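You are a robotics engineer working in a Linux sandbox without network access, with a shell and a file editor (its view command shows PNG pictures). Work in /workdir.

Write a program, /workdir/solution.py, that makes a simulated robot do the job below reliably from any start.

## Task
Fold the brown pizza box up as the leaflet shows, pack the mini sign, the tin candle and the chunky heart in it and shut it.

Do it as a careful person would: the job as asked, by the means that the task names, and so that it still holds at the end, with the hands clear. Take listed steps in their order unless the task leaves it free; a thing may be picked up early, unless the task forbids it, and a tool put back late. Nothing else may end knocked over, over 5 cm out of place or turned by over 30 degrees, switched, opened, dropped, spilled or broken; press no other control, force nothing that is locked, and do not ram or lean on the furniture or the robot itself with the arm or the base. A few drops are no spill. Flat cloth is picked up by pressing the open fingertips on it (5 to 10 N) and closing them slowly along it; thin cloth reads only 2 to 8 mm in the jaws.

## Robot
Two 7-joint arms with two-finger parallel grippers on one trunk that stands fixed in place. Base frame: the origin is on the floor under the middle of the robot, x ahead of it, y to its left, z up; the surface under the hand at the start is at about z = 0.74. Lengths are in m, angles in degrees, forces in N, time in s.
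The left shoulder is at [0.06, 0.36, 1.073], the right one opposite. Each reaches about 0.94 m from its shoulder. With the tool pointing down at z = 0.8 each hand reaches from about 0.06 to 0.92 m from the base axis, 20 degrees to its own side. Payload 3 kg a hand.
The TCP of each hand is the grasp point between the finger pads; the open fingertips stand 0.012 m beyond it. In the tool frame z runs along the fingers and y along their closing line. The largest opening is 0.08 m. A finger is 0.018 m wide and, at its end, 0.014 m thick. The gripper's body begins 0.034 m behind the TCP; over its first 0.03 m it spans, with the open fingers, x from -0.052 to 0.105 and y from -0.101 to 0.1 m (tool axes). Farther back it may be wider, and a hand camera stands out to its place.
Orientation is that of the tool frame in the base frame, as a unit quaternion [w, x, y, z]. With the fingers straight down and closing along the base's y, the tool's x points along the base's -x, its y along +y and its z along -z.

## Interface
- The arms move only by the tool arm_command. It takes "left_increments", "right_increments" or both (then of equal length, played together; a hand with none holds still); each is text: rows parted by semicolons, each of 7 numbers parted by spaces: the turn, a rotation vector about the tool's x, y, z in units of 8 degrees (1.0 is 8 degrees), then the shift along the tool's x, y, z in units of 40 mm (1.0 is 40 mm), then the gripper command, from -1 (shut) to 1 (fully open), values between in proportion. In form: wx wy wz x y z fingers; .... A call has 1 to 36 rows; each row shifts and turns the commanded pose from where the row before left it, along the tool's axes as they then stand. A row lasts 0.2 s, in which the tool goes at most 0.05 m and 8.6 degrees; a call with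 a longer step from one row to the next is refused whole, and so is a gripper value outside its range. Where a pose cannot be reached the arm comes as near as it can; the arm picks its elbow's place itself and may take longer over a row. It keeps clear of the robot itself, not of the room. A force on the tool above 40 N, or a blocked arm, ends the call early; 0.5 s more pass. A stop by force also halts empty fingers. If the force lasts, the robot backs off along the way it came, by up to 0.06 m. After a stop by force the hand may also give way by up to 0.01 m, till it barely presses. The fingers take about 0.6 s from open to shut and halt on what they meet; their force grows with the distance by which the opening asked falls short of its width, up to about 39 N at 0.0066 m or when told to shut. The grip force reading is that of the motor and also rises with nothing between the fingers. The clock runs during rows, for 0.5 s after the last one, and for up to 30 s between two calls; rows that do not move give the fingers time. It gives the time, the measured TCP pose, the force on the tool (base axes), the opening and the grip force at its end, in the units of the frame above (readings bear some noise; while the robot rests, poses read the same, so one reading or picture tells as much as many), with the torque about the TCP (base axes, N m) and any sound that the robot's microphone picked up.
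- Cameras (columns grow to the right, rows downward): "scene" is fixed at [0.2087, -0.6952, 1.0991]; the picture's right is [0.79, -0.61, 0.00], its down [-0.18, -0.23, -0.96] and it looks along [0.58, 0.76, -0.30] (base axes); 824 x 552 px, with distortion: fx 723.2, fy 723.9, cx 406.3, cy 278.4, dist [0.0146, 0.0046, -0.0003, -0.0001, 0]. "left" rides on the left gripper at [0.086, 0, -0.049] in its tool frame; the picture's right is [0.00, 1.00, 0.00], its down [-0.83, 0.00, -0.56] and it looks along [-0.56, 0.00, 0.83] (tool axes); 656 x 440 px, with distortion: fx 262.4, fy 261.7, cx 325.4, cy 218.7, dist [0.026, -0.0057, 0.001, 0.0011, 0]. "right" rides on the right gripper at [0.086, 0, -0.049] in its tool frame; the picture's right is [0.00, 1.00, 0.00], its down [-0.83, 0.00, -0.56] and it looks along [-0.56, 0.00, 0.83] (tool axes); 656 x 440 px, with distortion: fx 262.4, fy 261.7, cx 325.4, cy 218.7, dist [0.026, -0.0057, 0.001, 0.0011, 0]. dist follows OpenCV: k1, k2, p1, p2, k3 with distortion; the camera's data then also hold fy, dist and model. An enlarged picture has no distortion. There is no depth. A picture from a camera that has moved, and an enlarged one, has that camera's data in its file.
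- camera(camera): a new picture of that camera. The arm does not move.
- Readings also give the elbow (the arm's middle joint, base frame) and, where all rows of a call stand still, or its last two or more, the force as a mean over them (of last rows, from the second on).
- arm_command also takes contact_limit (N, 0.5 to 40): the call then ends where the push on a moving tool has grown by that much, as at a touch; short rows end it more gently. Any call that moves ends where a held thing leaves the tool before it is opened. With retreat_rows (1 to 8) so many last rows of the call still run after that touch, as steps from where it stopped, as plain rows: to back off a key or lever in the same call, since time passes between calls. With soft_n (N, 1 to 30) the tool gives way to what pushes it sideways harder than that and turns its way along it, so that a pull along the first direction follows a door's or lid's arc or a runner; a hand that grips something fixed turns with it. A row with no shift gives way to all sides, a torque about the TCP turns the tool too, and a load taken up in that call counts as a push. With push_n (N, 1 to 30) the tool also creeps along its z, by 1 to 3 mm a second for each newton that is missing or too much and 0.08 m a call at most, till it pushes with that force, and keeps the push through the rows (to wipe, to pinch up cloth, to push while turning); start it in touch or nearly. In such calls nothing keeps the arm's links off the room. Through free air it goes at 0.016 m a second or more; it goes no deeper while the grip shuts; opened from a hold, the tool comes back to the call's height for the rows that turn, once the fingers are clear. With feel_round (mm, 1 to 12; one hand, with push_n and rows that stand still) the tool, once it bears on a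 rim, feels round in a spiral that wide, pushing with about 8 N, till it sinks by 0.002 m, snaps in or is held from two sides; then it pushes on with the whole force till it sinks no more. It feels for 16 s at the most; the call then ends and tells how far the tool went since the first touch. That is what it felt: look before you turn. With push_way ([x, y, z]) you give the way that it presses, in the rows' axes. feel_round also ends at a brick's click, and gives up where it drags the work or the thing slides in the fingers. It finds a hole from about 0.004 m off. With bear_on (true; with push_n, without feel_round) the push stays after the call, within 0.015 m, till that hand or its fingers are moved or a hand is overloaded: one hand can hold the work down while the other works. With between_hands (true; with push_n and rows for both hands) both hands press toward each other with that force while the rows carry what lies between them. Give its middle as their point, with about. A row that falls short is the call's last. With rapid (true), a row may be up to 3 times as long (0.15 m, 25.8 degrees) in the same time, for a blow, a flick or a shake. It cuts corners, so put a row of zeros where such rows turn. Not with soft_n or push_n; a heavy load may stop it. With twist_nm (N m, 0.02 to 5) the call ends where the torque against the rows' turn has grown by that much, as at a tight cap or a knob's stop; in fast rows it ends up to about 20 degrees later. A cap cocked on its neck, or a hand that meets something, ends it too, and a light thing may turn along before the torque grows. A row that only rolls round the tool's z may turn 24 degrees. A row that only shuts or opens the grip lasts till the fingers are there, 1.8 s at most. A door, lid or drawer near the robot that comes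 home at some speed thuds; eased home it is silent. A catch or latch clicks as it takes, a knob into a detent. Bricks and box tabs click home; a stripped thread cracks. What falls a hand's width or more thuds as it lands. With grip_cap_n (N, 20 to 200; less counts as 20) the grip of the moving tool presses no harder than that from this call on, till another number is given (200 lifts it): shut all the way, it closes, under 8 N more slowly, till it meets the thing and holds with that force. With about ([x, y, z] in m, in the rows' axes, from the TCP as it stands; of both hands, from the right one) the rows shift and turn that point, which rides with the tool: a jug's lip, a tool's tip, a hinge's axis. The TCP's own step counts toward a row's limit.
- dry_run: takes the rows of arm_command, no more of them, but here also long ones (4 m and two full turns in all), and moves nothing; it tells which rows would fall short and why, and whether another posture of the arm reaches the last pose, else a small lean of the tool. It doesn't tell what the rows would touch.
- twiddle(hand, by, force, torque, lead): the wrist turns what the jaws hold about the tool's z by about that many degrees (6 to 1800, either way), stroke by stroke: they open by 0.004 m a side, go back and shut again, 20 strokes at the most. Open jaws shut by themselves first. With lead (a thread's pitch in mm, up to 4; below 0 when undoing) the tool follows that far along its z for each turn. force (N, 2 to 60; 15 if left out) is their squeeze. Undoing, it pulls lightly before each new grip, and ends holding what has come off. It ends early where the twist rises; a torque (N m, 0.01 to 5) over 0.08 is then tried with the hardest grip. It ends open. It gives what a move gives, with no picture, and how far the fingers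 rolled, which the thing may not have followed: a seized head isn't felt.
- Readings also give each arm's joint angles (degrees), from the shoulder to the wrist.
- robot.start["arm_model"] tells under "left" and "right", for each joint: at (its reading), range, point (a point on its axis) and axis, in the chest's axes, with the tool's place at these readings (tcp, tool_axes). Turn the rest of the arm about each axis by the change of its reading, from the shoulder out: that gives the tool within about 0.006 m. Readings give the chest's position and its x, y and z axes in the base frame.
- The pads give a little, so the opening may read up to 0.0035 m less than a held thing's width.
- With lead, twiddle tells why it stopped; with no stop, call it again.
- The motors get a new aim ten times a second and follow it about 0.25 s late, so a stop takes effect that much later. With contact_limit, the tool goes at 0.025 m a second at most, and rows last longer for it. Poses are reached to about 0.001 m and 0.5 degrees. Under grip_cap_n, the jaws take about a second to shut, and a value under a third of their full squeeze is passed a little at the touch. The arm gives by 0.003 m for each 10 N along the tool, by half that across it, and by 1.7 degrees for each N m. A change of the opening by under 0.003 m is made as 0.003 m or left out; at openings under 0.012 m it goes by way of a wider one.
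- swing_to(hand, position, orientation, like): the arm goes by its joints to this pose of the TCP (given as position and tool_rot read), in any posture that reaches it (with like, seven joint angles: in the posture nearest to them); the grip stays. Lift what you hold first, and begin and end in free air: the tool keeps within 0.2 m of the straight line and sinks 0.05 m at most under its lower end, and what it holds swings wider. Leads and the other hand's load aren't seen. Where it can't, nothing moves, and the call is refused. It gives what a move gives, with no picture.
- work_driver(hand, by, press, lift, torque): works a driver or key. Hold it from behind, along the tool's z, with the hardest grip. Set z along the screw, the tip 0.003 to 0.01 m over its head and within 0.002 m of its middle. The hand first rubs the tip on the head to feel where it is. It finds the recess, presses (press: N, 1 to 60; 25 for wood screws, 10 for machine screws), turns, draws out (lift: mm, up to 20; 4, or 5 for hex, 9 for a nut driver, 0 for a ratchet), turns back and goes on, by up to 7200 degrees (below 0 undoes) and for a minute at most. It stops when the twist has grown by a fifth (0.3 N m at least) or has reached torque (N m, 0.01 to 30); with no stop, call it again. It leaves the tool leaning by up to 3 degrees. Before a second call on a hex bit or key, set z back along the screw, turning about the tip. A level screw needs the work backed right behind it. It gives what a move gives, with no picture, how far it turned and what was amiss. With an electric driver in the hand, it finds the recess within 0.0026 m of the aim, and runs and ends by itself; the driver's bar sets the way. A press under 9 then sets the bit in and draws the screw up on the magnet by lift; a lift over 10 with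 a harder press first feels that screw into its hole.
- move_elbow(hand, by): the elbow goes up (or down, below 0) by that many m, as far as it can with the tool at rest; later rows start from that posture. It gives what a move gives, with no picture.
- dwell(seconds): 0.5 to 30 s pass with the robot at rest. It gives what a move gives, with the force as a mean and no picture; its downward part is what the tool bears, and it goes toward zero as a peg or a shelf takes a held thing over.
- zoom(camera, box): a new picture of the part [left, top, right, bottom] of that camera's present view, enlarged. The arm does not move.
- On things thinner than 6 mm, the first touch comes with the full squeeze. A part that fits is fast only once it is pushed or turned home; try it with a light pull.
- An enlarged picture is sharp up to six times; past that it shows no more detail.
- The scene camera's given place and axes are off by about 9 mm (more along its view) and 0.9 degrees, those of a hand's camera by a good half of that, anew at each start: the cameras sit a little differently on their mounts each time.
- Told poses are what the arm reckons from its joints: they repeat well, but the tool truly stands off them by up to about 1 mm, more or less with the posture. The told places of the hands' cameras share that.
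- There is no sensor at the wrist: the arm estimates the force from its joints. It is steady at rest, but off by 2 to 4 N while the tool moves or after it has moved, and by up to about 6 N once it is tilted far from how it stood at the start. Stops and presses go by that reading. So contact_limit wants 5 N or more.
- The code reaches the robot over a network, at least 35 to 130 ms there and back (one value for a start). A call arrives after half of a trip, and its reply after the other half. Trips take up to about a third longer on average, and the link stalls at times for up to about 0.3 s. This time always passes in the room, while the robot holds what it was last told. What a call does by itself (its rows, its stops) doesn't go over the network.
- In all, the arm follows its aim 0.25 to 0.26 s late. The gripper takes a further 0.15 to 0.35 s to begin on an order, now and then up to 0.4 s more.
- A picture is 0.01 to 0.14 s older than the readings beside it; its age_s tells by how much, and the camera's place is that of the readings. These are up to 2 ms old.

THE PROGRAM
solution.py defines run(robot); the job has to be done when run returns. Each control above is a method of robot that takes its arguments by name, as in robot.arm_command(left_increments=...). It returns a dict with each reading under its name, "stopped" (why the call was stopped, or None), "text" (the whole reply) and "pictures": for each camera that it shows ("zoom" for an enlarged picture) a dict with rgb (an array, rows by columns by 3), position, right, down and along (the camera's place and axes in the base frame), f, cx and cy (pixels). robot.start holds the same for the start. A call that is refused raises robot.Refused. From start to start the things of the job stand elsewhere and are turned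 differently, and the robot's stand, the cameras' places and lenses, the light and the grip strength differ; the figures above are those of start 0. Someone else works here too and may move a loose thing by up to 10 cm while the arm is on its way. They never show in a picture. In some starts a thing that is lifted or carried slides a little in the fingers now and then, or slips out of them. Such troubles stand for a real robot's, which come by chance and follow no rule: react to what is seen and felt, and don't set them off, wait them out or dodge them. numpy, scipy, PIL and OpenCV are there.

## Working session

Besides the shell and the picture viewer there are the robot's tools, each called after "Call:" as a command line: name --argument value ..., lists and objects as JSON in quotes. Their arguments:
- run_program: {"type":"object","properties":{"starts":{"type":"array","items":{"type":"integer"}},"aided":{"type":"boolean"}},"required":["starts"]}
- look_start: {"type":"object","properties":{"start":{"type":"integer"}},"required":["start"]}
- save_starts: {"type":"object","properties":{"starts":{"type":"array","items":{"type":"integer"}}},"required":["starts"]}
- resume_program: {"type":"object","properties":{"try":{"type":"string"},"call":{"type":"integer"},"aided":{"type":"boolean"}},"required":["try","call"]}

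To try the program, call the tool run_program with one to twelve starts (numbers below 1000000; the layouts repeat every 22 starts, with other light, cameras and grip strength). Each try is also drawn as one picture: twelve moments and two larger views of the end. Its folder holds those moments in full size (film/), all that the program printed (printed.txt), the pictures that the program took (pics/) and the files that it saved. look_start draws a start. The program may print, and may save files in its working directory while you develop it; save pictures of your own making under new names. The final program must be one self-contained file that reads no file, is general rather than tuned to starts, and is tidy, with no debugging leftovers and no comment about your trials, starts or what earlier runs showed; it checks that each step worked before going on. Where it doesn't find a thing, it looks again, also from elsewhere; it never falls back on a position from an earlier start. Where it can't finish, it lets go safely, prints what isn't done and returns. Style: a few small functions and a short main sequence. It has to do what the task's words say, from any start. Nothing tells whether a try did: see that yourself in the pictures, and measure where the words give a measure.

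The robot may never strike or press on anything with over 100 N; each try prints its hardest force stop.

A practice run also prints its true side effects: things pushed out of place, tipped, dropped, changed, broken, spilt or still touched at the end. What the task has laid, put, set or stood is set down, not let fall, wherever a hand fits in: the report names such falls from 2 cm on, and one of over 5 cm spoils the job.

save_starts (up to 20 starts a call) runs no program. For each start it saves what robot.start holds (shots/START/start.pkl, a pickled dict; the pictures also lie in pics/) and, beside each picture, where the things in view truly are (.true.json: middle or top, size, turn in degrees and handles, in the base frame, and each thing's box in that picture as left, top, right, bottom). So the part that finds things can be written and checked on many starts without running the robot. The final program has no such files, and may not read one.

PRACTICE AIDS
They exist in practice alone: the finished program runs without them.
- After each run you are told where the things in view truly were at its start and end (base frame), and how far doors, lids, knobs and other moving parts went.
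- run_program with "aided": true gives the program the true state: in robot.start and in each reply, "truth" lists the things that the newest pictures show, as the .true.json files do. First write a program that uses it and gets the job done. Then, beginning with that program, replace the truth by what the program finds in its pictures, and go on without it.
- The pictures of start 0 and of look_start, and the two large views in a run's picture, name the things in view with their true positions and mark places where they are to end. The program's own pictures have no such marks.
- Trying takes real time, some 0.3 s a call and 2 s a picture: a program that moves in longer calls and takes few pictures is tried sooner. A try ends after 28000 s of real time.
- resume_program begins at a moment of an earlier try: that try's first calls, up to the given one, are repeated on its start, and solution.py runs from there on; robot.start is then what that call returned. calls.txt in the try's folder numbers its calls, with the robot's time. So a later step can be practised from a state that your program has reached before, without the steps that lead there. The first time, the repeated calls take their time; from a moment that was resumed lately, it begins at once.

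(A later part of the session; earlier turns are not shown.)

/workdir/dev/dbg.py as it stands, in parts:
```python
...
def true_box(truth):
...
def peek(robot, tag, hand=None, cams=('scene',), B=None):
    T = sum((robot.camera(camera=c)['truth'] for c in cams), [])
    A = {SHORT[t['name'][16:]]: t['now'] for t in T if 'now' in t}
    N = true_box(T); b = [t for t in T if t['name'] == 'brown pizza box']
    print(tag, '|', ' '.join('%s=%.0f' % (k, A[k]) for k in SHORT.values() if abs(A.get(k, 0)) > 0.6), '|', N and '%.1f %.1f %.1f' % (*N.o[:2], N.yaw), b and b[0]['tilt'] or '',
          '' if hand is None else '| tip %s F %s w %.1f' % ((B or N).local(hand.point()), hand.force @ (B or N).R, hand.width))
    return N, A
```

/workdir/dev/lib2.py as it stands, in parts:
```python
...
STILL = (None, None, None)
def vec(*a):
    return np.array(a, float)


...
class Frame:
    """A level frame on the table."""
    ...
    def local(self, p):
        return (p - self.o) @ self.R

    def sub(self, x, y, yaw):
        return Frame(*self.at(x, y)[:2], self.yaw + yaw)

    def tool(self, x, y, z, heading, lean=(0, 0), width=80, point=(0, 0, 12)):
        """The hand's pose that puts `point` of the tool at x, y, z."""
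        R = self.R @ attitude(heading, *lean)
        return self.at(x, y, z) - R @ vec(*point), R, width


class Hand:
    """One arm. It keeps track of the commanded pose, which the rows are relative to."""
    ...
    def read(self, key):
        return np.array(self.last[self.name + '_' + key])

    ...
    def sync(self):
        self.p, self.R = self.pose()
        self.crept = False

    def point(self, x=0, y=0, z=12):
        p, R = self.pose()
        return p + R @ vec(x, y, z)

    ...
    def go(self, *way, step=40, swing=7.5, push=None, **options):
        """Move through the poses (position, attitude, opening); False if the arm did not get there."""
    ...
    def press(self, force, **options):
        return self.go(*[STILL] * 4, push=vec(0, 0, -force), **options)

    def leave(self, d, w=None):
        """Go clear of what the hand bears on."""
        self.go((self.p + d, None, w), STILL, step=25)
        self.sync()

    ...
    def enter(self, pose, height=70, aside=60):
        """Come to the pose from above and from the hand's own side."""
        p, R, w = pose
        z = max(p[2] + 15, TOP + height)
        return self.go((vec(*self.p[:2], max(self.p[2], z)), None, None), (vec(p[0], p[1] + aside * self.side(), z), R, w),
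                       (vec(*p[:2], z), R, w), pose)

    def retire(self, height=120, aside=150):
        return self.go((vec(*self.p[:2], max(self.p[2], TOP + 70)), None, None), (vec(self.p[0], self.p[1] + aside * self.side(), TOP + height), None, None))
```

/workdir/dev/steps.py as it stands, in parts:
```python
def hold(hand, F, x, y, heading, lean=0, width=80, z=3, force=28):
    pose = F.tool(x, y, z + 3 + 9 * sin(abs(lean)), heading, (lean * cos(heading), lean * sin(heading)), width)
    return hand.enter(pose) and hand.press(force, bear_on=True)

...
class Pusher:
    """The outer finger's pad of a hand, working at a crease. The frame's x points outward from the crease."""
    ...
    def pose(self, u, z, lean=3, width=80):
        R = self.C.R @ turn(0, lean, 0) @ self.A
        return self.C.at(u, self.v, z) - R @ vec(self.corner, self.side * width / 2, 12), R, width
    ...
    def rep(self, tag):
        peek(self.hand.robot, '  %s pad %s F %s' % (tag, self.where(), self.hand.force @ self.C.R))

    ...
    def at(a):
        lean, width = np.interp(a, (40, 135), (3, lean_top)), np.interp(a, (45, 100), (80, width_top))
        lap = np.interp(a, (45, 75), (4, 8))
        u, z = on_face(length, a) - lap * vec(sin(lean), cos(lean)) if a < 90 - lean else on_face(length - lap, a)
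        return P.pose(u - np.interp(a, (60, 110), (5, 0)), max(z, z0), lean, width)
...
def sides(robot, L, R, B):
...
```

View /workdir/runs/039_start6/film.png

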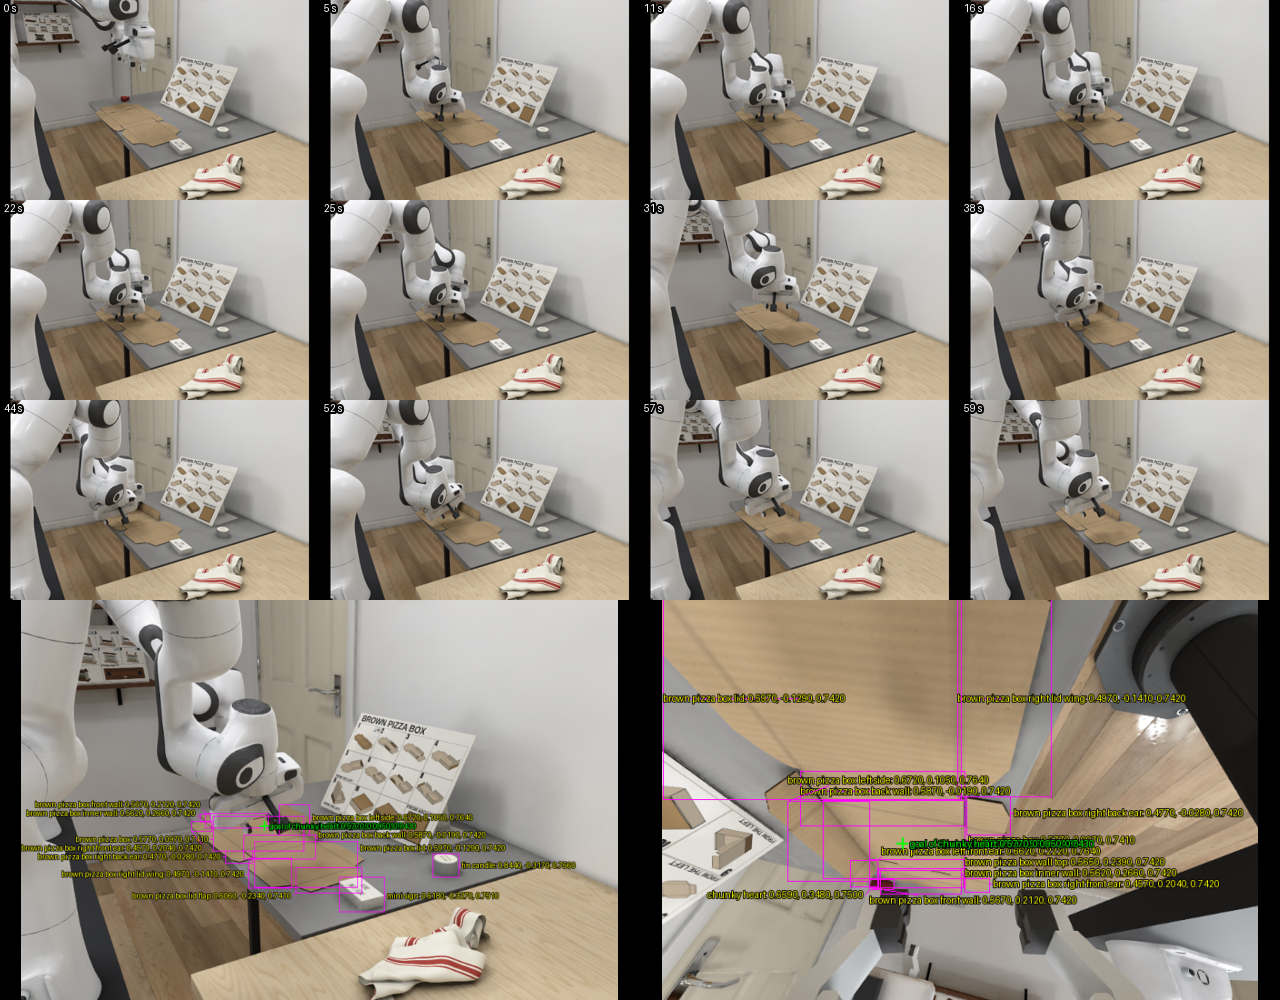

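```bash
cd /workdir; cat runs/039_start6/calls.txt | cut -c1-150; ls runs/039_start6/pics runs/039_start6/film
```

```text
1 0.1 s camera
2 1.9 s arm_command
3 5.3 s arm_command
4 6.8 s arm_command
5 10.8 s arm_command
6 12.2 s arm_command
7 14.2 s arm_command
8 15.8 s arm_command
9 15.9 s camera
10 16.9 s arm_command
11 17.0 s camera
12 19.0 s arm_command
13 21.4 s arm_command
14 21.5 s camera
15 24.8 s arm_command
16 24.9 s camera
17 26.7 s arm_command
18 28.3 s arm_command
19 29.7 s arm_command
20 31.3 s arm_command
21 31.4 s camera
22 34.0 s arm_command
23 35.4 s arm_command
24 38.4 s arm_command
25 39.6 s arm_command
26 41.6 s arm_command
27 43.2 s arm_command
28 43.3 s camera
29 44.3 s arm_command
30 44.5 s camera
31 45.7 s arm_command
32 48.1 s arm_command
33 48.2 s camera
34 51.4 s arm_command
35 51.5 s camera
36 54.1 s arm_command
37 55.7 s arm_command
38 57.1 s arm_command
39 58.7 s arm_command
40 58.8 s camera
runs/039_start6/film:
00_0s.png
01_5s.png
02_11s.png
03_16s.png
04_22s.png
05_25s.png
06_31s.png
07_38s.png
08_44s.png
09_52s.png
10_57s.png
11_59s.png

runs/039_start6/pics:
000_left.json
000_left.png
000_right.json
000_right.png
000_scene.json
000_scene.png
001_scene.json
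001_scene.png
012_scene.json
012_scene.png
014_scene.json
014_scene.png
017_scene.json
017_scene.png
019_scene.json
019_scene.png
025_scene.json
025_scene.png
033_scene.json
033_scene.png
035_scene.json
035_scene.png
038_scene.json
038_scene.png
040_scene.json
040_scene.png
046_scene.json
046_scene.png
```

```bash
cd /workdir; cat >> dev/steps.py <<'E'

def drag(hand, B, T, x, y, heading, force=12):
    hand.enter(B.tool(x, y, 6, heading))
    hand.press(force)
    a, b = B.tool(x, y, 0, heading), T.tool(x, y, 0, heading)
    hand.go((hand.p + b[0] - a[0], b[1], None), STILL, step=12, swing=2, push=vec(0, 0, -force))
    print('  drag F', hand.force, 'tip', hand.point() - T.at(x, y))
    hand.leave(vec(0, 0, 40))
E
dev/mk <<'E'
def run(robot):
    L,R=Hand(robot,'left'),Hand(robot,'right')
    B,A=peek(robot,'start')
    L.retire(150)
    drag(R,B,Frame(550,100,0),0,-30,180); B,A=peek(robot,'550 100 0')
    drag(R,B,Frame(550,100,10),0,-30,180); B,A=peek(robot,'550 100 10')
    drag(R,B,Frame(560,100,0),0,-30,180,6); B,A=peek(robot,'560 100 0')
    drag(R,B,Frame(560,100,10),0,-226,180,12); B,A=peek(robot,'560 100 10')
    drag(R,B,Frame(560,100,0),0,-115,270,12); B,A=peek(robot,'560 100 0')
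    drag(R,B,Frame(550,100,0),0,-115,270,12); B,A=peek(robot,'550 100 0')
E
```

```text
(no output)
```

Call:
run_program --starts '[6]' --aided true

```text
start 6: the program ran to its end; ended at 44 s after 32 calls; force stops 0; side effects: none; picture: runs/040_start6/film.png
truly, at the start (base frame, m): brown pizza box middle [0.574, 0.095, 0.741], turned -177.0 degrees; mini sign middle [0.618, -0.327, 0.751], turned -92.0 degrees; brown pizza box inside top [0.574, 0.094, 0.743], turned -177.0 degrees; tin candle middle [0.844, -0.317, 0.756], turned -105.0 degrees; chunky heart middle [0.659, 0.348, 0.75], turned 83.0 degrees; brown pizza box front wall middle [0.567, 0.211, 0.741], turned to -0.0 degrees (shut 90.0, open 0.0); brown pizza box wall top middle [0.566, 0.238, 0.741], turned to -0.0 degrees (shut 90.0, open 0.0); brown pizza box inner wall middle [0.564, 0.265, 0.741], turned to 0.0 degrees (shut 90.0, open 0.0); brown pizza box left front ear middle [0.678, 0.219, 0.741], turned to -0.0 degrees (shut 90.0, open 0.0); brown pizza box left side middle [0.684, 0.102, 0.741], turned to 0.0 degrees (shut 90.0, open 0.0); brown pizza box right front ear middle [0.457, 0.206, 0.741], turned to -0.0 degrees (shut 90.0, open 0.0); brown pizza box right lid wing middle [0.486, -0.139, 0.741], turned to 0.0 degrees (shut 90.0, open 0.0); brown pizza box right side middle [0.463, 0.089, 0.741], turned to -0.0 degrees (shut 90.0, open 0.0); brown pizza box lid flap middle [0.593, -0.236, 0.741], turned to 0.0 degrees (shut 90.0, open 0.0); brown pizza box lid middle [0.587, -0.131, 0.741], turned to 0.0 degrees (shut 90.0, open 0.0); brown pizza box back wall middle [0.58, -0.02, 0.741], turned to -0.0 degrees (shut 90.0, open 0.0)
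truly, at the end (base frame, m): brown pizza box middle [0.552, 0.103, 0.742], turned -177.0 degrees; mini sign middle [0.618, -0.327, 0.751], turned -92.0 degrees; brown pizza box inside top [0.552, 0.101, 0.743], turned -177.0 degrees; tin candle middle [0.844, -0.317, 0.756], turned -105.0 degrees; chunky heart middle [0.659, 0.348, 0.75], turned 83.0 degrees; brown pizza box back wall middle [0.558, -0.013, 0.742], turned to -0.0 degrees (shut 90.0, open 0.0); brown pizza box right back ear middle [0.447, -0.018, 0.742], turned to 0.2 degrees (shut 90.0, open 0.0); brown pizza box lid middle [0.563, -0.123, 0.741], turned to 0.0 degrees (shut 90.0, open 0.0); brown pizza box left back ear middle [0.668, -0.007, 0.742], turned to 0.1 degrees (shut 90.0, open 0.0); brown pizza box right lid wing middle [0.463, -0.132, 0.742], turned to 0.2 degrees (shut 90.0, open 0.0); brown pizza box left lid wing middle [0.664, -0.121, 0.742], turned to 0.2 degrees (shut 90.0, open 0.0); brown pizza box right side middle [0.441, 0.097, 0.742], turned to 0.1 degrees (shut 90.0, open 0.0); brown pizza box left side middle [0.662, 0.109, 0.742], turned to 0.1 degrees (shut 90.0, open 0.0); brown pizza box inner wall middle [0.543, 0.273, 0.742], turned to 0.0 degrees (shut 90.0, open 0.0); brown pizza box wall top middle [0.544, 0.246, 0.742], turned to 0.0 degrees (shut 90.0, open 0.0); brown pizza box left front ear middle [0.656, 0.226, 0.742], turned to 0.1 degrees (shut 90.0, open 0.0)
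truly, parts that move: brown pizza box front wall turns from 90 (shut) to 0 (open) degrees: -0 at the start, -0 to 0.2 on the way, 0.1 at the end; brown pizza box wall top turns from 90 (shut) to 0 (open) degrees: -0 at the start, -0 to -0 on the way, 0 at the end; brown pizza box inner wall turns from 90 (shut) to 0 (open) degrees: 0 at the start, 0 to 0 on the way, 0 at the end; brown pizza box left front ear turns from 90 (shut) to 0 (open) degrees: -0 at the start, -0 to 0.1 on the way, 0.1 at the end; brown pizza box left side turns from 90 (shut) to 0 (open) degrees: 0 at the start, 0 to 0.1 on the way, 0.1 at the end; brown pizza box right front ear turns from 90 (shut) to 0 (open) degrees: -0 at the start, -0 to -0 on the way, 0 at the end; brown pizza box right lid wing turns from 90 (shut) to 0 (open) degrees: 0 at the start, 0 to 0.2 on the way, 0.2 at the end; brown pizza box right side turns from 90 (shut) to 0 (open) degrees: -0 at the start, -0 to 0.1 on the way, 0.1 at the end
start |  | 573.8 95.2 3.2  
  drag F [4.  1.4 7.6] tip [2.5 1.1 3.2]
550 100 0 |  | 559.4 98.6 2.9  
  drag F [ 3.2  0.3 13.8] tip [3.5 1.4 3. ]
550 100 10 |  | 556.6 99.2 3.4  
  drag F [-0.3  1.7  6.9] tip [0.5 0.6 3.2]
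560 100 0 |  | 557.2 99.6 3.1  
  drag F [-7.1 -1.  14.5] tip [0.9 1.  3.2]
560 100 10 |  | 569.0 101.0 6.3  
  drag F [ 0.8 -2.5 13.6] tip [2.1 0.1 3.2]
560 100 0 |  | 560.0 101.8 4.3  
  drag F [4.1 0.7 9.8] tip [2.9 1.2 3. ]
550 100 0 |  | 551.6 102.6 2.9
```

```bash
cd /workdir; python3 - <<'E'
s=open('dev/steps.py').read()
a=s.index('def drag')
s=s[:a]+'''def together(L, R, ways, step=40, swing=7.5, **options):
    """Both hands through the same number of poses, one row each."""
    rows = [h.rows(w, 1e3, 1e3) for h, w in zip((L, R), ways)]
    for i in range(0, len(rows[0]), 36):
        text = {h.name + '_increments': ';'.join(' '.join('%.5f' % v for v in row) for row in r[i:i + 36]) for h, r in zip((L, R), rows)}
        L.last = R.last = L.robot.arm_command(**text, **options)
        if L.last['stopped']:
            print('   STOP both', L.last['stopped'][:110]); L.sync(); R.sync()
            return False
    return True

def drag(L, R, B, T, force=8, step=10):
    spots = ((L, 0, 50, 90), (R, 0, -230, 270))
    for hand, x, y, heading in spots:
        hand.enter(B.tool(x, y, 6, heading, width=30))
        hand.press(force)
    n = int(max(np.linalg.norm(B.at(x, y) - T.at(x, y)) for _, x, y, _ in spots) / step) + 2
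    F = [Frame(*(B.o + t * (T.o - B.o))[:2], B.yaw + t * (T.yaw - B.yaw)) for t in np.arange(1, n + 1) / n]
    together(L, R, [[(hand.p + f.at(x, y) - B.at(x, y), f.tool(x, y, 0, heading)[1], None) for f in F] for hand, x, y, heading in spots])
    for hand, x, y, heading in spots:
        print('  drag F', hand.force, 'tip', hand.point() - T.at(x, y))
    together(L, R, [[(h.p + vec(0, 0, z), None, None) for z in (15, 40, 40)] for h in (L, R)]); L.sync(); R.sync()
'''
open('dev/steps.py','w').write(s)
E
dev/mk <<'E'
def run(robot):
    L,R=Hand(robot,'left'),Hand(robot,'right')
    B,A=peek(robot,'start')
    for T,f in (((550,100,0),8),((570,100,10),8),((550,90,-5),4),((560,110,5),14),((550,100,0),5)):
        drag(L,R,B,Frame(*T),f); B,A=peek(robot,str((T,f)))
E
```

```text
(no output)
```

Call:
run_program --starts '[6]' --aided true

```text
start 6: the program ran to its end; ended at 53 s after 36 calls; force stops 1, the hardest at 40 N; side effects: none; picture: runs/041_start6/film.png
truly, at the start (base frame, m): brown pizza box middle [0.574, 0.095, 0.741], turned -177.0 degrees; mini sign middle [0.618, -0.327, 0.751], turned -92.0 degrees; brown pizza box inside top [0.574, 0.094, 0.743], turned -177.0 degrees; tin candle middle [0.844, -0.317, 0.756], turned -105.0 degrees; chunky heart middle [0.659, 0.348, 0.75], turned 83.0 degrees; brown pizza box front wall middle [0.567, 0.211, 0.741], turned to -0.0 degrees (shut 90.0, open 0.0); brown pizza box wall top middle [0.566, 0.238, 0.741], turned to -0.0 degrees (shut 90.0, open 0.0); brown pizza box inner wall middle [0.564, 0.265, 0.741], turned to 0.0 degrees (shut 90.0, open 0.0); brown pizza box left front ear middle [0.678, 0.219, 0.741], turned to -0.0 degrees (shut 90.0, open 0.0);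 brown pizza box left side middle [0.684, 0.102, 0.741], turned to 0.0 degrees (shut 90.0, open 0.0); brown pizza box right front ear middle [0.457, 0.206, 0.741], turned to -0.0 degrees (shut 90.0, open 0.0); brown pizza box right lid wing middle [0.486, -0.139, 0.741], turned to 0.0 degrees (shut 90.0, open 0.0); brown pizza box right side middle [0.463, 0.089, 0.741], turned to -0.0 degrees (shut 90.0, open 0.0); brown pizza box lid flap middle [0.593, -0.236, 0.741], turned to 0.0 degrees (shut 90.0, open 0.0); brown pizza box lid middle [0.587, -0.131, 0.741], turned to 0.0 degrees (shut 90.0, open 0.0); brown pizza box back wall middle [0.58, -0.02, 0.741], turned to -0.0 degrees (shut 90.0, open 0.0)
truly, at the end (base frame, m): brown pizza box middle [0.554, 0.098, 0.742], turned -180.0 degrees; mini sign middle [0.618, -0.327, 0.751], turned -92.0 degrees; brown pizza box inside top [0.554, 0.097, 0.743], turned -180.0 degrees; tin candle middle [0.844, -0.317, 0.756], turned -105.0 degrees; chunky heart middle [0.659, 0.348, 0.75], turned 83.0 degrees; brown pizza box lid middle [0.555, -0.128, 0.741], turned to 0.0 degrees (shut 90.0, open 0.0); brown pizza box front wall middle [0.554, 0.214, 0.742], turned to 0.0 degrees (shut 90.0, open 0.0); brown pizza box wall top middle [0.554, 0.242, 0.742], turned to -0.0 degrees (shut 90.0, open 0.0); brown pizza box right lid wing middle [0.454, -0.131, 0.742], turned to 0.3 degrees (shut 90.0, open 0.0); brown pizza box lid flap middle [0.555, -0.234, 0.742], turned to 0.2 degrees (shut 90.0, open 0.0); brown pizza box left lid wing middle [0.656, -0.131, 0.742], turned to 0.2 degrees (shut 90.0, open 0.0); brown pizza box back wall middle [0.555, -0.017, 0.742], turned to -0.0 degrees (shut 90.0, open 0.0);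 brown pizza box right side middle [0.444, 0.098, 0.742], turned to 0.1 degrees (shut 90.0, open 0.0); brown pizza box inner wall middle [0.554, 0.268, 0.742], turned to -0.0 degrees (shut 90.0, open 0.0); brown pizza box right front ear middle [0.444, 0.216, 0.742], turned to 0.0 degrees (shut 90.0, open 0.0); brown pizza box left side middle [0.665, 0.099, 0.742], turned to 0.1 degrees (shut 90.0, open 0.0)
truly, parts that move: brown pizza box front wall turns from 90 (shut) to 0 (open) degrees: -0 at the start, -0 to -0 on the way, 0 at the end; brown pizza box wall top turns from 90 (shut) to 0 (open) degrees: -0 at the start, -0 to -0 on the way, -0 at the end; brown pizza box inner wall turns from 90 (shut) to 0 (open) degrees: 0 at the start, 0 to 0 on the way, -0 at the end; brown pizza box left front ear turns from 90 (shut) to 0 (open) degrees: -0 at the start, -0 to -0 on the way, 0 at the end; brown pizza box left side turns from 90 (shut) to 0 (open) degrees: 0 at the start, 0 to 0.1 on the way, 0.1 at the end; brown pizza box right front ear turns from 90 (shut) to 0 (open) degrees: -0 at the start, -0 to -0 on the way, 0 at the end; brown pizza box right lid wing turns from 90 (shut) to 0 (open) degrees: 0 at the start, 0 to 0.3 on the way, 0.3 at the end; brown pizza box right side turns from 90 (shut) to 0 (open) degrees: -0 at the start, -0 to 0.1 on the way, 0.1 at the end
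start |  | 573.8 95.2 3.2  
  drag F [ 3.  -1.3  6.6] tip [ 1.7 -0.3  3.5]
  drag F [3.5 0.  6. ] tip [ 1.7 -0.1  3.1]
((550, 100, 0), 8) |  | 559.4 99.6 1.6  
  drag F [-0.8  0.8  5.6] tip [-0.6 -0.6  3.5]
  drag F [-5.5  0.7  8.7] tip [-0.5 -0.3  3.2]
((570, 100, 10), 8) |  | 564.0 99.2 3.9  
  drag F [0.7 2.8 4.8] tip [ 0.1 -0.   3.7]
  drag F [2.4 1.5 4.1] tip [0.8 0.  3. ]
((550, 90, -5), 4) |  | 555.4 92.6 -1.0  
   STOP both stopped in row 4 (right hand): the force on the tool passed its limit at 40 N (the readings are from after the
  drag F [-0.1 -0.6 -1.4] tip [  1.3 -11.7   3.6]
  drag F [0.3 1.5 1.3] tip [-16.9 -12.4   3.3]
((560, 110, 5), 14) |  | 557.4 96.6 0.3  
  drag F [ 4.2 -1.4  3.6] tip [-0.1 -0.6  3.6]
  drag F [ 0.9 -0.8  4.2] tip [ 1.8 -0.8  3.2]
((550, 100, 0), 5) |  | 554.4 98.4 0.3
```

```bash
cd /workdir; dev/mk <<'E'
def run(robot):
    L,R=Hand(robot,'left'),Hand(robot,'right')
    B,A=peek(robot,'start')
    L.retire(150)
    for d,f,step,w,y in (((30,0),5,3,80,-30),((-30,0),5,15,80,-30),((0,30),5,3,80,-30),((0,-30),12,3,80,-30),((30,0),12,1.5,80,-30),((-30,0),3,3,80,-30),((0,30),5,3,80,-200),((0,-30),5,15,0,-30)):
        R.enter(B.tool(0,y,6,180,width=w)); R.press(f); p=R.point()
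        R.go((R.p+vec(*d,0)/2,None,None),step=step,push=vec(0,0,-f)); F=R.force
        R.go((R.p+vec(*d,0)/2,None,None),step=step,push=vec(0,0,-f)); q=R.point()-p; F2=R.force
        R.leave(vec(0,0,30)); N=true_box(robot.camera(camera='scene')['truth'])
        print(d,'f',f,'step',step,'w',w,y,'F',F,F2,'tip',q,'card',(N.at(0,y)-B.at(0,y))[:2],'%.1f'%(N.yaw-B.yaw)); B=N
E
```

```text
(no output)
```

Call:
run_program --starts '[6]' --aided true

```text
start 6: the program ran to its end; ended at 67 s after 50 calls; force stops 1, the hardest at 40 N; side effects: none; picture: runs/042_start6/film.png
truly, at the start (base frame, m): brown pizza box middle [0.574, 0.095, 0.741], turned -177.0 degrees; mini sign middle [0.618, -0.327, 0.751], turned -92.0 degrees; brown pizza box inside top [0.574, 0.094, 0.743], turned -177.0 degrees; tin candle middle [0.844, -0.317, 0.756], turned -105.0 degrees; chunky heart middle [0.659, 0.348, 0.75], turned 83.0 degrees; brown pizza box front wall middle [0.567, 0.211, 0.741], turned to -0.0 degrees (shut 90.0, open 0.0); brown pizza box wall top middle [0.566, 0.238, 0.741], turned to -0.0 degrees (shut 90.0, open 0.0); brown pizza box inner wall middle [0.564, 0.265, 0.741], turned to 0.0 degrees (shut 90.0, open 0.0); brown pizza box left front ear middle [0.678, 0.219, 0.741], turned to -0.0 degrees (shut 90.0, open 0.0); brown pizza box left side middle [0.684, 0.102, 0.741], turned to 0.0 degrees (shut 90.0, open 0.0); brown pizza box right front ear middle [0.457, 0.206, 0.741], turned to -0.0 degrees (shut 90.0, open 0.0); brown pizza box right lid wing middle [0.486, -0.139, 0.741], turned to 0.0 degrees (shut 90.0, open 0.0); brown pizza box right side middle [0.463, 0.089, 0.741], turned to -0.0 degrees (shut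 90.0, open 0.0); brown pizza box lid flap middle [0.593, -0.236, 0.741], turned to 0.0 degrees (shut 90.0, open 0.0); brown pizza box lid middle [0.587, -0.131, 0.741], turned to 0.0 degrees (shut 90.0, open 0.0); brown pizza box back wall middle [0.58, -0.02, 0.741], turned to -0.0 degrees (shut 90.0, open 0.0)
truly, at the end (base frame, m): brown pizza box middle [0.602, 0.089, 0.741], turned -176.0 degrees; mini sign middle [0.618, -0.327, 0.751], turned -92.0 degrees; brown pizza box inside top [0.602, 0.087, 0.743], turned -176.0 degrees; tin candle middle [0.844, -0.317, 0.756], turned -105.0 degrees; chunky heart middle [0.659, 0.348, 0.75], turned 83.0 degrees; brown pizza box back wall middle [0.609, -0.027, 0.741], turned to -0.0 degrees (shut 90.0, open 0.0); brown pizza box right side middle [0.491, 0.082, 0.742], turned to 0.1 degrees (shut 90.0, open 0.0); brown pizza box left side middle [0.712, 0.096, 0.742], turned to 0.1 degrees (shut 90.0, open 0.0); brown pizza box right back ear middle [0.499, -0.033, 0.742], turned to 0.1 degrees (shut 90.0, open 0.0); brown pizza box left back ear middle [0.72, -0.019, 0.742], turned to 0.1 degrees (shut 90.0, open 0.0); brown pizza box front wall middle [0.594, 0.205, 0.742], turned to 0.2 degrees (shut 90.0, open 0.0); brown pizza box wall top middle [0.592, 0.232, 0.742], turned to -0.0 degrees (shut 90.0, open 0.0); brown pizza box inner wall middle [0.591, 0.259, 0.742], turned to -0.0 degrees (shut 90.0, open 0.0); brown pizza box lid middle [0.617, -0.137, 0.741], turned to -0.0 degrees (shut 90.0, open 0.0); brown pizza box right front ear middle [0.484, 0.199, 0.742], turned to 0.0 degrees (shut 90.0, open 0.0); brown pizza box left front ear middle [0.704, 0.213, 0.742], turned to -0.0 degrees (shut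 90.0, open 0.0)
truly, parts that move: brown pizza box front wall turns from 90 (shut) to 0 (open) degrees: -0 at the start, -0 to 0.2 on the way, 0.2 at the end; brown pizza box wall top turns from 90 (shut) to 0 (open) degrees: -0 at the start, -0 to -0 on the way, -0 at the end; brown pizza box inner wall turns from 90 (shut) to 0 (open) degrees: 0 at the start, 0 to 0 on the way, -0 at the end; brown pizza box left front ear turns from 90 (shut) to 0 (open) degrees: -0 at the start, -0 to -0 on the way, -0 at the end; brown pizza box left side turns from 90 (shut) to 0 (open) degrees: 0 at the start, 0 to 0.1 on the way, 0.1 at the end; brown pizza box right front ear turns from 90 (shut) to 0 (open) degrees: -0 at the start, -0 to -0 on the way, 0 at the end; brown pizza box right lid wing turns from 90 (shut) to 0 (open) degrees: 0 at the start, 0 to 0.1 on the way, 0.1 at the end; brown pizza box right side turns from 90 (shut) to 0 (open) degrees: -0 at the start, -0 to 0.1 on the way, 0.1 at the end
start |  | 573.8 95.2 3.2  
(30, 0) f 5 step 3 w 80 -30 F [-2.8  0.5  5.7] [-2.7  1.   5.7] tip [30.  -0.   0.1] card [13.9  0.4] -0.2
(-30, 0) f 5 step 15 w 80 -30 F [2.6 2.5 2.1] [3.3 1.  3.4] tip [-29.5   0.5   0.2] card [-4.8  0.8] 0.0
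(0, 30) f 5 step 3 w 80 -30 F [-0.7 -3.4  8.3] [-0.1 -1.6  6.3] tip [ 0.  29.3  0. ] card [ 1.5 11.2] -0.2
   STOP right stopped in row 3 (right hand): the force on the tool passed its limit at 40 N (the readings are from after the
(0, -30) f 12 step 3 w 80 -30 F [-0.7  7.3 12. ] [-1.7  7.3 11.7] tip [  1.4 -25.5  -0.3] card [  0.8 -13.4] 0.3
(30, 0) f 12 step 1.5 w 80 -30 F [-5.5  2.7 10.6] [-7.1  1.5 12.9] tip [29.   1.2 -0. ] card [26.6  2. ] 0.0
(-30, 0) f 3 step 3 w 80 -30 F [ 2.  -0.3  2.9] [3.  1.6 2.7] tip [-30.    0.    0.1] card [-11.2   0.4] 0.3
(0, 30) f 5 step 3 w 80 -200 F [-1.  -1.5  5.1] [ 0.9 -1.   3.7] tip [ 0.  30.1  0.1] card [ 1.  12.7] -0.1
(0, -30) f 5 step 15 w 0 -30 F [-0.2  4.   2.9] [-0.9  4.3  4.8] tip [ -0.  -29.   -0.1] card [  0.6 -20.3] 0.4
```

```bash
cd /workdir; dev/mk <<'E'
def run(robot):
    L,R=Hand(robot,'left'),Hand(robot,'right')
    B,A=peek(robot,'start')
    L.retire(150)
    s=1
    for lean,w,f,step in (((-20,0),80,7,5),((-20,0),0,7,5),((0,-8),0,7,5),((0,-20),0,7,5),((-15,-8),0,7,5),((0,-8),60,7,5),((0,0),0,7,5),((0,0),0,7,30)):
      out=[]
      for s in (1,-1):
        d=(0,30*s); y=-30
        R.enter(B.tool(0,y,12,180,lean,width=w),aside=0,height=20); R.press(f); p=R.point()
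        R.go((R.p+vec(*d,0),None,None),step=step,push=vec(0,0,-f)); q=R.point()-p; F2=R.force
        R.leave(vec(0,0,15)); N=true_box(robot.camera(camera='scene')['truth'])
        out.append('F %s eff %.2f'%(F2,(N.at(0,y)-B.at(0,y))[1]/q[1])); B=N
      print(lean,w,f,step,*out)
E
```

```text
(no output)
```

Call:
run_program --starts '[6]' --aided true

```text
start 6: the program ran to its end; ended at 96 s after 82 calls; force stops 1, the hardest at 40 N; side effects: none; picture: runs/043_start6/film.png
truly, at the start (base frame, m): brown pizza box middle [0.574, 0.095, 0.741], turned -177.0 degrees; mini sign middle [0.618, -0.327, 0.751], turned -92.0 degrees; brown pizza box inside top [0.574, 0.094, 0.743], turned -177.0 degrees; tin candle middle [0.844, -0.317, 0.756], turned -105.0 degrees; chunky heart middle [0.659, 0.348, 0.75], turned 83.0 degrees; brown pizza box front wall middle [0.567, 0.211, 0.741], turned to -0.0 degrees (shut 90.0, open 0.0); brown pizza box wall top middle [0.566, 0.238, 0.741], turned to -0.0 degrees (shut 90.0, open 0.0); brown pizza box inner wall middle [0.564, 0.265, 0.741], turned to 0.0 degrees (shut 90.0, open 0.0); brown pizza box left front ear middle [0.678, 0.219, 0.741], turned to -0.0 degrees (shut 90.0, open 0.0); brown pizza box left side middle [0.684, 0.102, 0.741], turned to 0.0 degrees (shut 90.0, open 0.0); brown pizza box right front ear middle [0.457, 0.206, 0.741], turned to -0.0 degrees (shut 90.0, open 0.0); brown pizza box right lid wing middle [0.486, -0.139, 0.741], turned to 0.0 degrees (shut 90.0, open 0.0); brown pizza box right side middle [0.463, 0.089, 0.741], turned to -0.0 degrees (shut 90.0, open 0.0); brown pizza box lid flap middle [0.593, -0.236, 0.741], turned to 0.0 degrees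 (shut 90.0, open 0.0); brown pizza box lid middle [0.587, -0.131, 0.741], turned to 0.0 degrees (shut 90.0, open 0.0); brown pizza box back wall middle [0.58, -0.02, 0.741], turned to -0.0 degrees (shut 90.0, open 0.0)
truly, at the end (base frame, m): brown pizza box middle [0.584, 0.089, 0.741], turned -175.0 degrees; mini sign middle [0.618, -0.327, 0.751], turned -92.0 degrees; brown pizza box inside top [0.584, 0.087, 0.743], turned -175.0 degrees; tin candle middle [0.844, -0.317, 0.756], turned -105.0 degrees; chunky heart middle [0.659, 0.35, 0.75], turned 81.0 degrees; brown pizza box back wall middle [0.593, -0.027, 0.741], turned to -0.0 degrees (shut 90.0, open 0.0); brown pizza box right side middle [0.474, 0.08, 0.742], turned to 0.2 degrees (shut 90.0, open 0.0); brown pizza box left side middle [0.694, 0.098, 0.742], turned to 0.2 degrees (shut 90.0, open 0.0); brown pizza box right back ear middle [0.483, -0.035, 0.742], turned to 0.1 degrees (shut 90.0, open 0.0); brown pizza box left back ear middle [0.704, -0.017, 0.742], turned to 0.2 degrees (shut 90.0, open 0.0); brown pizza box front wall middle [0.574, 0.204, 0.742], turned to 0.3 degrees (shut 90.0, open 0.0); brown pizza box wall top middle [0.572, 0.231, 0.742], turned to 0.0 degrees (shut 90.0, open 0.0); brown pizza box lid middle [0.603, -0.137, 0.741], turned to 0.0 degrees (shut 90.0, open 0.0); brown pizza box inner wall middle [0.57, 0.258, 0.742], turned to 0.0 degrees (shut 90.0, open 0.0); brown pizza box right front ear middle [0.464, 0.197, 0.742], turned to -0.0 degrees (shut 90.0, open 0.0); brown pizza box left front ear middle [0.684, 0.215, 0.742], turned to -0.0 degrees (shut 90.0, open 0.0)
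truly, parts that move: brown pizza box front wall turns from 90 (shut) to 0 (open) degrees: -0 at the start, -0 to 0.3 on the way, 0.3 at the end; brown pizza box wall top turns from 90 (shut) to 0 (open) degrees: -0 at the start, -0 to -0 on the way, 0 at the end; brown pizza box inner wall turns from 90 (shut) to 0 (open) degrees: 0 at the start, 0 to 0 on the way, 0 at the end; brown pizza box left front ear turns from 90 (shut) to 0 (open) degrees: -0 at the start, -0 to -0 on the way, -0 at the end; brown pizza box left side turns from 90 (shut) to 0 (open) degrees: 0 at the start, 0 to 0.2 on the way, 0.2 at the end; brown pizza box right front ear turns from 90 (shut) to 0 (open) degrees: -0 at the start, -0 to -0 on the way, -0 at the end; brown pizza box right lid wing turns from 90 (shut) to 0 (open) degrees: 0 at the start, 0 to 0 on the way, 0 at the end; brown pizza box right side turns from 90 (shut) to 0 (open) degrees: -0 at the start, -0 to 0.2 on the way, 0.2 at the end
start |  | 573.8 95.2 3.2  
(-20, 0) 80 7 5 F [ 1.1 -1.6  5.1] eff 0.63 F [-0.3  5.8  8.8] eff 0.68
(-20, 0) 0 7 5 F [ 0.7 -2.6  9.2] eff 0.74 F [-0.6  4.8  6. ] eff 0.79
(0, -8) 0 7 5 F [ 1.1 -2.7  6.9] eff 0.88 F [0.3 4.9 4.9] eff 0.80
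(0, -20) 0 7 5 F [-1.6 -0.8  7.7] eff 0.88 F [-1.9  4.   6.3] eff 0.95
(-15, -8) 0 7 5 F [ 0.1 -2.   7.1] eff 0.94 F [-1.4  5.1  7.2] eff 0.89
(0, -8) 60 7 5 F [ 0.4 -1.1  5.9] eff 0.78 F [-0.4  4.6  6.3] eff 0.77
(0, 0) 0 7 5 F [-1.4 -3.4 10.7] eff 0.77 F [-0.9  4.1  7.9] eff 0.79
   STOP right stopped in row 1 (right hand): the force on the tool passed its limit at 40 N (the readings are from after the
(0, 0) 0 7 30 F [-1.9  0.7  3.1] eff 0.56 F [-0.3  3.6  4.8] eff 0.69
```

```bash
cd /workdir; python3 - <<'E'
s=open('dev/steps.py').read()
a=s.index('def drag')
s=s[:a]+'''def drag(L, R, B, T, force=6, step=5):
    spots = ((L, 0, 30, 180, (-15, 12)), (R, 0, -220, 180, (-15, -12)))
    for hand, x, y, heading, lean in spots:
        hand.enter(B.tool(x, y, 12, heading, lean, width=0))
        hand.press(force)
    n = int(max(np.linalg.norm(B.at(x, y) - T.at(x, y)) for _, x, y, *_ in spots) / step) + 2
    F = [Frame(*(B.o + t * (T.o - B.o))[:2], B.yaw + t * (T.yaw - B.yaw)) for t in np.arange(1, n + 1) / n]
    together(L, R, [[(hand.p + f.at(x, y) - B.at(x, y), None, None) for f in F] for hand, x, y, *_ in spots], push_n=force)
    print('  drag F', L.force, R.force)
    together(L, R, [[(h.p + vec(0, 0, z), None, None) for z in (15, 40, 40)] for h in (L, R)]); L.sync(); R.sync()
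'''
open('dev/steps.py','w').write(s)
E
dev/mk <<'E'
def run(robot):
    L,R=Hand(robot,'left'),Hand(robot,'right')
    B,A=peek(robot,'start')
    for T in ((570,80,-12),(550,100,0),(550,100,0)):
        drag(L,R,B,Frame(*T)); B,A=peek(robot,str(T))
    sides(robot,L,R,B)
E
```

```text
(no output)
```

Call:
run_program --starts '[6]' --aided true

```text
start 6: the program ran to its end; ended at 94 s after 61 calls; force stops 0; side effects: none; picture: runs/044_start6/film.png
truly, at the start (base frame, m): brown pizza box middle [0.574, 0.095, 0.741], turned -177.0 degrees; mini sign middle [0.618, -0.327, 0.751], turned -92.0 degrees; brown pizza box inside top [0.574, 0.094, 0.743], turned -177.0 degrees; tin candle middle [0.844, -0.317, 0.756], turned -105.0 degrees; chunky heart middle [0.659, 0.348, 0.75], turned 83.0 degrees; brown pizza box front wall middle [0.567, 0.211, 0.741], turned to -0.0 degrees (shut 90.0, open 0.0); brown pizza box wall top middle [0.566, 0.238, 0.741], turned to -0.0 degrees (shut 90.0, open 0.0); brown pizza box inner wall middle [0.564, 0.265, 0.741], turned to 0.0 degrees (shut 90.0, open 0.0); brown pizza box left front ear middle [0.678, 0.219, 0.741], turned to -0.0 degrees (shut 90.0, open 0.0); brown pizza box left side middle [0.684, 0.102, 0.741], turned to 0.0 degrees (shut 90.0, open 0.0); brown pizza box right front ear middle [0.457, 0.206, 0.741], turned to -0.0 degrees (shut 90.0, open 0.0); brown pizza box right lid wing middle [0.486, -0.139, 0.741], turned to 0.0 degrees (shut 90.0, open 0.0); brown pizza box right side middle [0.463, 0.089, 0.741], turned to -0.0 degrees (shut 90.0, open 0.0); brown pizza box lid flap middle [0.593, -0.236, 0.741], turned to 0.0 degrees (shut 90.0, open 0.0); brown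 pizza box lid middle [0.587, -0.131, 0.741], turned to 0.0 degrees (shut 90.0, open 0.0); brown pizza box back wall middle [0.58, -0.02, 0.741], turned to -0.0 degrees (shut 90.0, open 0.0)
truly, at the end (base frame, m): brown pizza box middle [0.557, 0.101, 0.741], turned -179.0 degrees; mini sign middle [0.618, -0.327, 0.751], turned -92.0 degrees; brown pizza box inside top [0.557, 0.099, 0.743], turned -179.0 degrees; tin candle middle [0.844, -0.317, 0.756], turned -105.0 degrees; chunky heart middle [0.659, 0.348, 0.75], turned 83.0 degrees; brown pizza box right lid wing middle [0.459, -0.13, 0.742], turned to 0.6 degrees (shut 90.0, open 0.0); brown pizza box inner wall middle [0.554, 0.271, 0.742], turned to -0.0 degrees (shut 90.0, open 0.0); brown pizza box wall top middle [0.554, 0.244, 0.742], turned to -0.0 degrees (shut 90.0, open 0.0); brown pizza box front wall middle [0.555, 0.217, 0.742], turned to 0.0 degrees (shut 90.0, open 0.0); brown pizza box left front ear middle [0.65, 0.22, 0.764], turned to -1.2 degrees (shut 90.0, open 0.0); brown pizza box lid middle [0.56, -0.125, 0.741], turned to 0.0 degrees (shut 90.0, open 0.0); brown pizza box right back ear middle [0.448, -0.016, 0.742], turned to 0.3 degrees (shut 90.0, open 0.0); brown pizza box back wall middle [0.558, -0.015, 0.741], turned to -0.0 degrees (shut 90.0, open 0.0); brown pizza box lid flap middle [0.562, -0.231, 0.742], turned to 0.2 degrees (shut 90.0, open 0.0); brown pizza box right front ear middle [0.444, 0.217, 0.742], turned to 0.0 degrees (shut 90.0, open 0.0); brown pizza box left lid wing middle [0.661, -0.127, 0.742], turned to 0.3 degrees (shut 90.0, open 0.0)
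truly, parts that move: brown pizza box front wall turns from 90 (shut) to 0 (open) degrees: -0 at the start, -0 to -0 on the way, 0 at the end; brown pizza box wall top turns from 90 (shut) to 0 (open) degrees: -0 at the start, -0 to -0 on the way, -0 at the end; brown pizza box inner wall turns from 90 (shut) to 0 (open) degrees: 0 at the start, 0 to 0 on the way, -0 at the end; brown pizza box left front ear turns from 90 (shut) to 0 (open) degrees: -0 at the start, -1.8 to -0 on the way, -1.2 at the end; brown pizza box left side turns from 90 (shut) to 0 (open) degrees: 0 at the start, 0 to 135.3 on the way, 70.1 at the end; brown pizza box right front ear turns from 90 (shut) to 0 (open) degrees: -0 at the start, -0 to -0 on the way, 0 at the end; brown pizza box right lid wing turns from 90 (shut) to 0 (open) degrees: 0 at the start, 0 to 0.6 on the way, 0.6 at the end; brown pizza box right side turns from 90 (shut) to 0 (open) degrees: -0 at the start, -0 to 0.3 on the way, 0 at the end
start |  | 573.8 95.2 3.2  
  drag F [-0.4  3.6  4.9] [6.  1.  9.9]
(570, 80, -12) |  | 566.2 82.2 -6.5  
  drag F [ 5.7 -3.8  8.4] [-2.3 -1.5  3.3]
(550, 100, 0) |  | 556.4 97.2 -2.7  
  drag F [ 4.4 -1.8  5.5] [-3.2 -0.7  4. ]
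(550, 100, 0) |  | 553.4 99.2 -1.5  
  z 1.2 bite [48.3 71.9  0.8] [15.  -2.   4.2]
  lifted pad [43.8 74.5 16.8] F [15.6  4.7 -3.4] | fS=20 | 553.2 101.4 -0.5  
  rest | fS=3 | 553.2 101.4 -0.5  
  45 pad [33.2 70.6 31.8] F [10.4 -0.4  0.4] | fS=44 | 552.6 102.2 -0.2  
  top pad [-28.8  68.9  30.1] F [ 5.6 -0.2  5.1] | fS=135 fFE=-2 fBE=-2 | 552.6 102.4 -0.3  
far side | fFE=-1 fBE=-1 | 552.3 102.0 -0.3  
  z 1.0 bite [43.6 80.9 -1.7] [14.1  2.4  8.3]
  lifted pad [34.8 79.9 16.4] F [ 0.7 -0.8  0.1] | fS=70 fFE=-1 | 556.6 101.4 1.0  
  rest | fS=70 fFE=-1 fBE=-1 | 556.6 101.4 1.0  
  45 pad [29.9 79.7 31.4] F [ 1.7 -1.7  0. ] | fS=70 fFE=-1 | 556.8 101.2 0.6  
  top pad [-30.4  79.9  27.7] F [ 0.2 -1.2 -0.1] | fS=70 fFE=-1 fBE=-1 | 556.8 101.0 0.6  
near side | fFE=-1 | 556.7 101.0 0.9
```

```bash
cd /workdir; tail -24 runs/044_start6/calls.txt | tr '\n' ';'; dev/mk <<'E'
def run(robot):
    L,R=Hand(robot,'left'),Hand(robot,'right')
    B,A=peek(robot,'start')
    hold(L, B, 20, 55, 90); peek(robot,'hold',L)
    P=Pusher(R,B.sub(-86.6, 0, 180), 80, 90, 20)
    R.enter(P.pose(53, 6,6)); R.go(P.pose(53, -4,6), P.pose(49, -4,6), step=8); P.rep('down')
    for N in (4,8,12):
        R.go(*[STILL] * 5, push=P.C.R @ vec(-N, 0, 0)); P.rep('N'); L.last=R.last; print(B.local(L.point()),L.force)
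    robot.camera(camera='right'); robot.camera(camera='left')
    p=R.p
    for z in (3,6,12,20):
        R.go((p+P.C.R@vec(np.sqrt(48**2-z*z)-48,0,z),None,None),step=4); P.rep('z')
E
```

```text
38 60.3 s arm_command;39 61.9 s arm_command;40 63.4 s arm_command;41 65.7 s arm_command;42 65.8 s camera;43 69.0 s arm_command;44 70.4 s arm_command;45 74.0 s arm_command;46 75.2 s arm_command;47 77.2 s arm_command;48 78.8 s arm_command;49 78.9 s camera;50 79.9 s arm_command;51 80.0 s camera;52 81.2 s arm_command;53 83.7 s arm_command;54 83.8 s camera;55 87.0 s arm_command;56 87.1 s camera;57 89.0 s arm_command;58 90.6 s arm_command;59 92.0 s arm_command;60 93.6 s arm_command;61 93.7 s camera;
```

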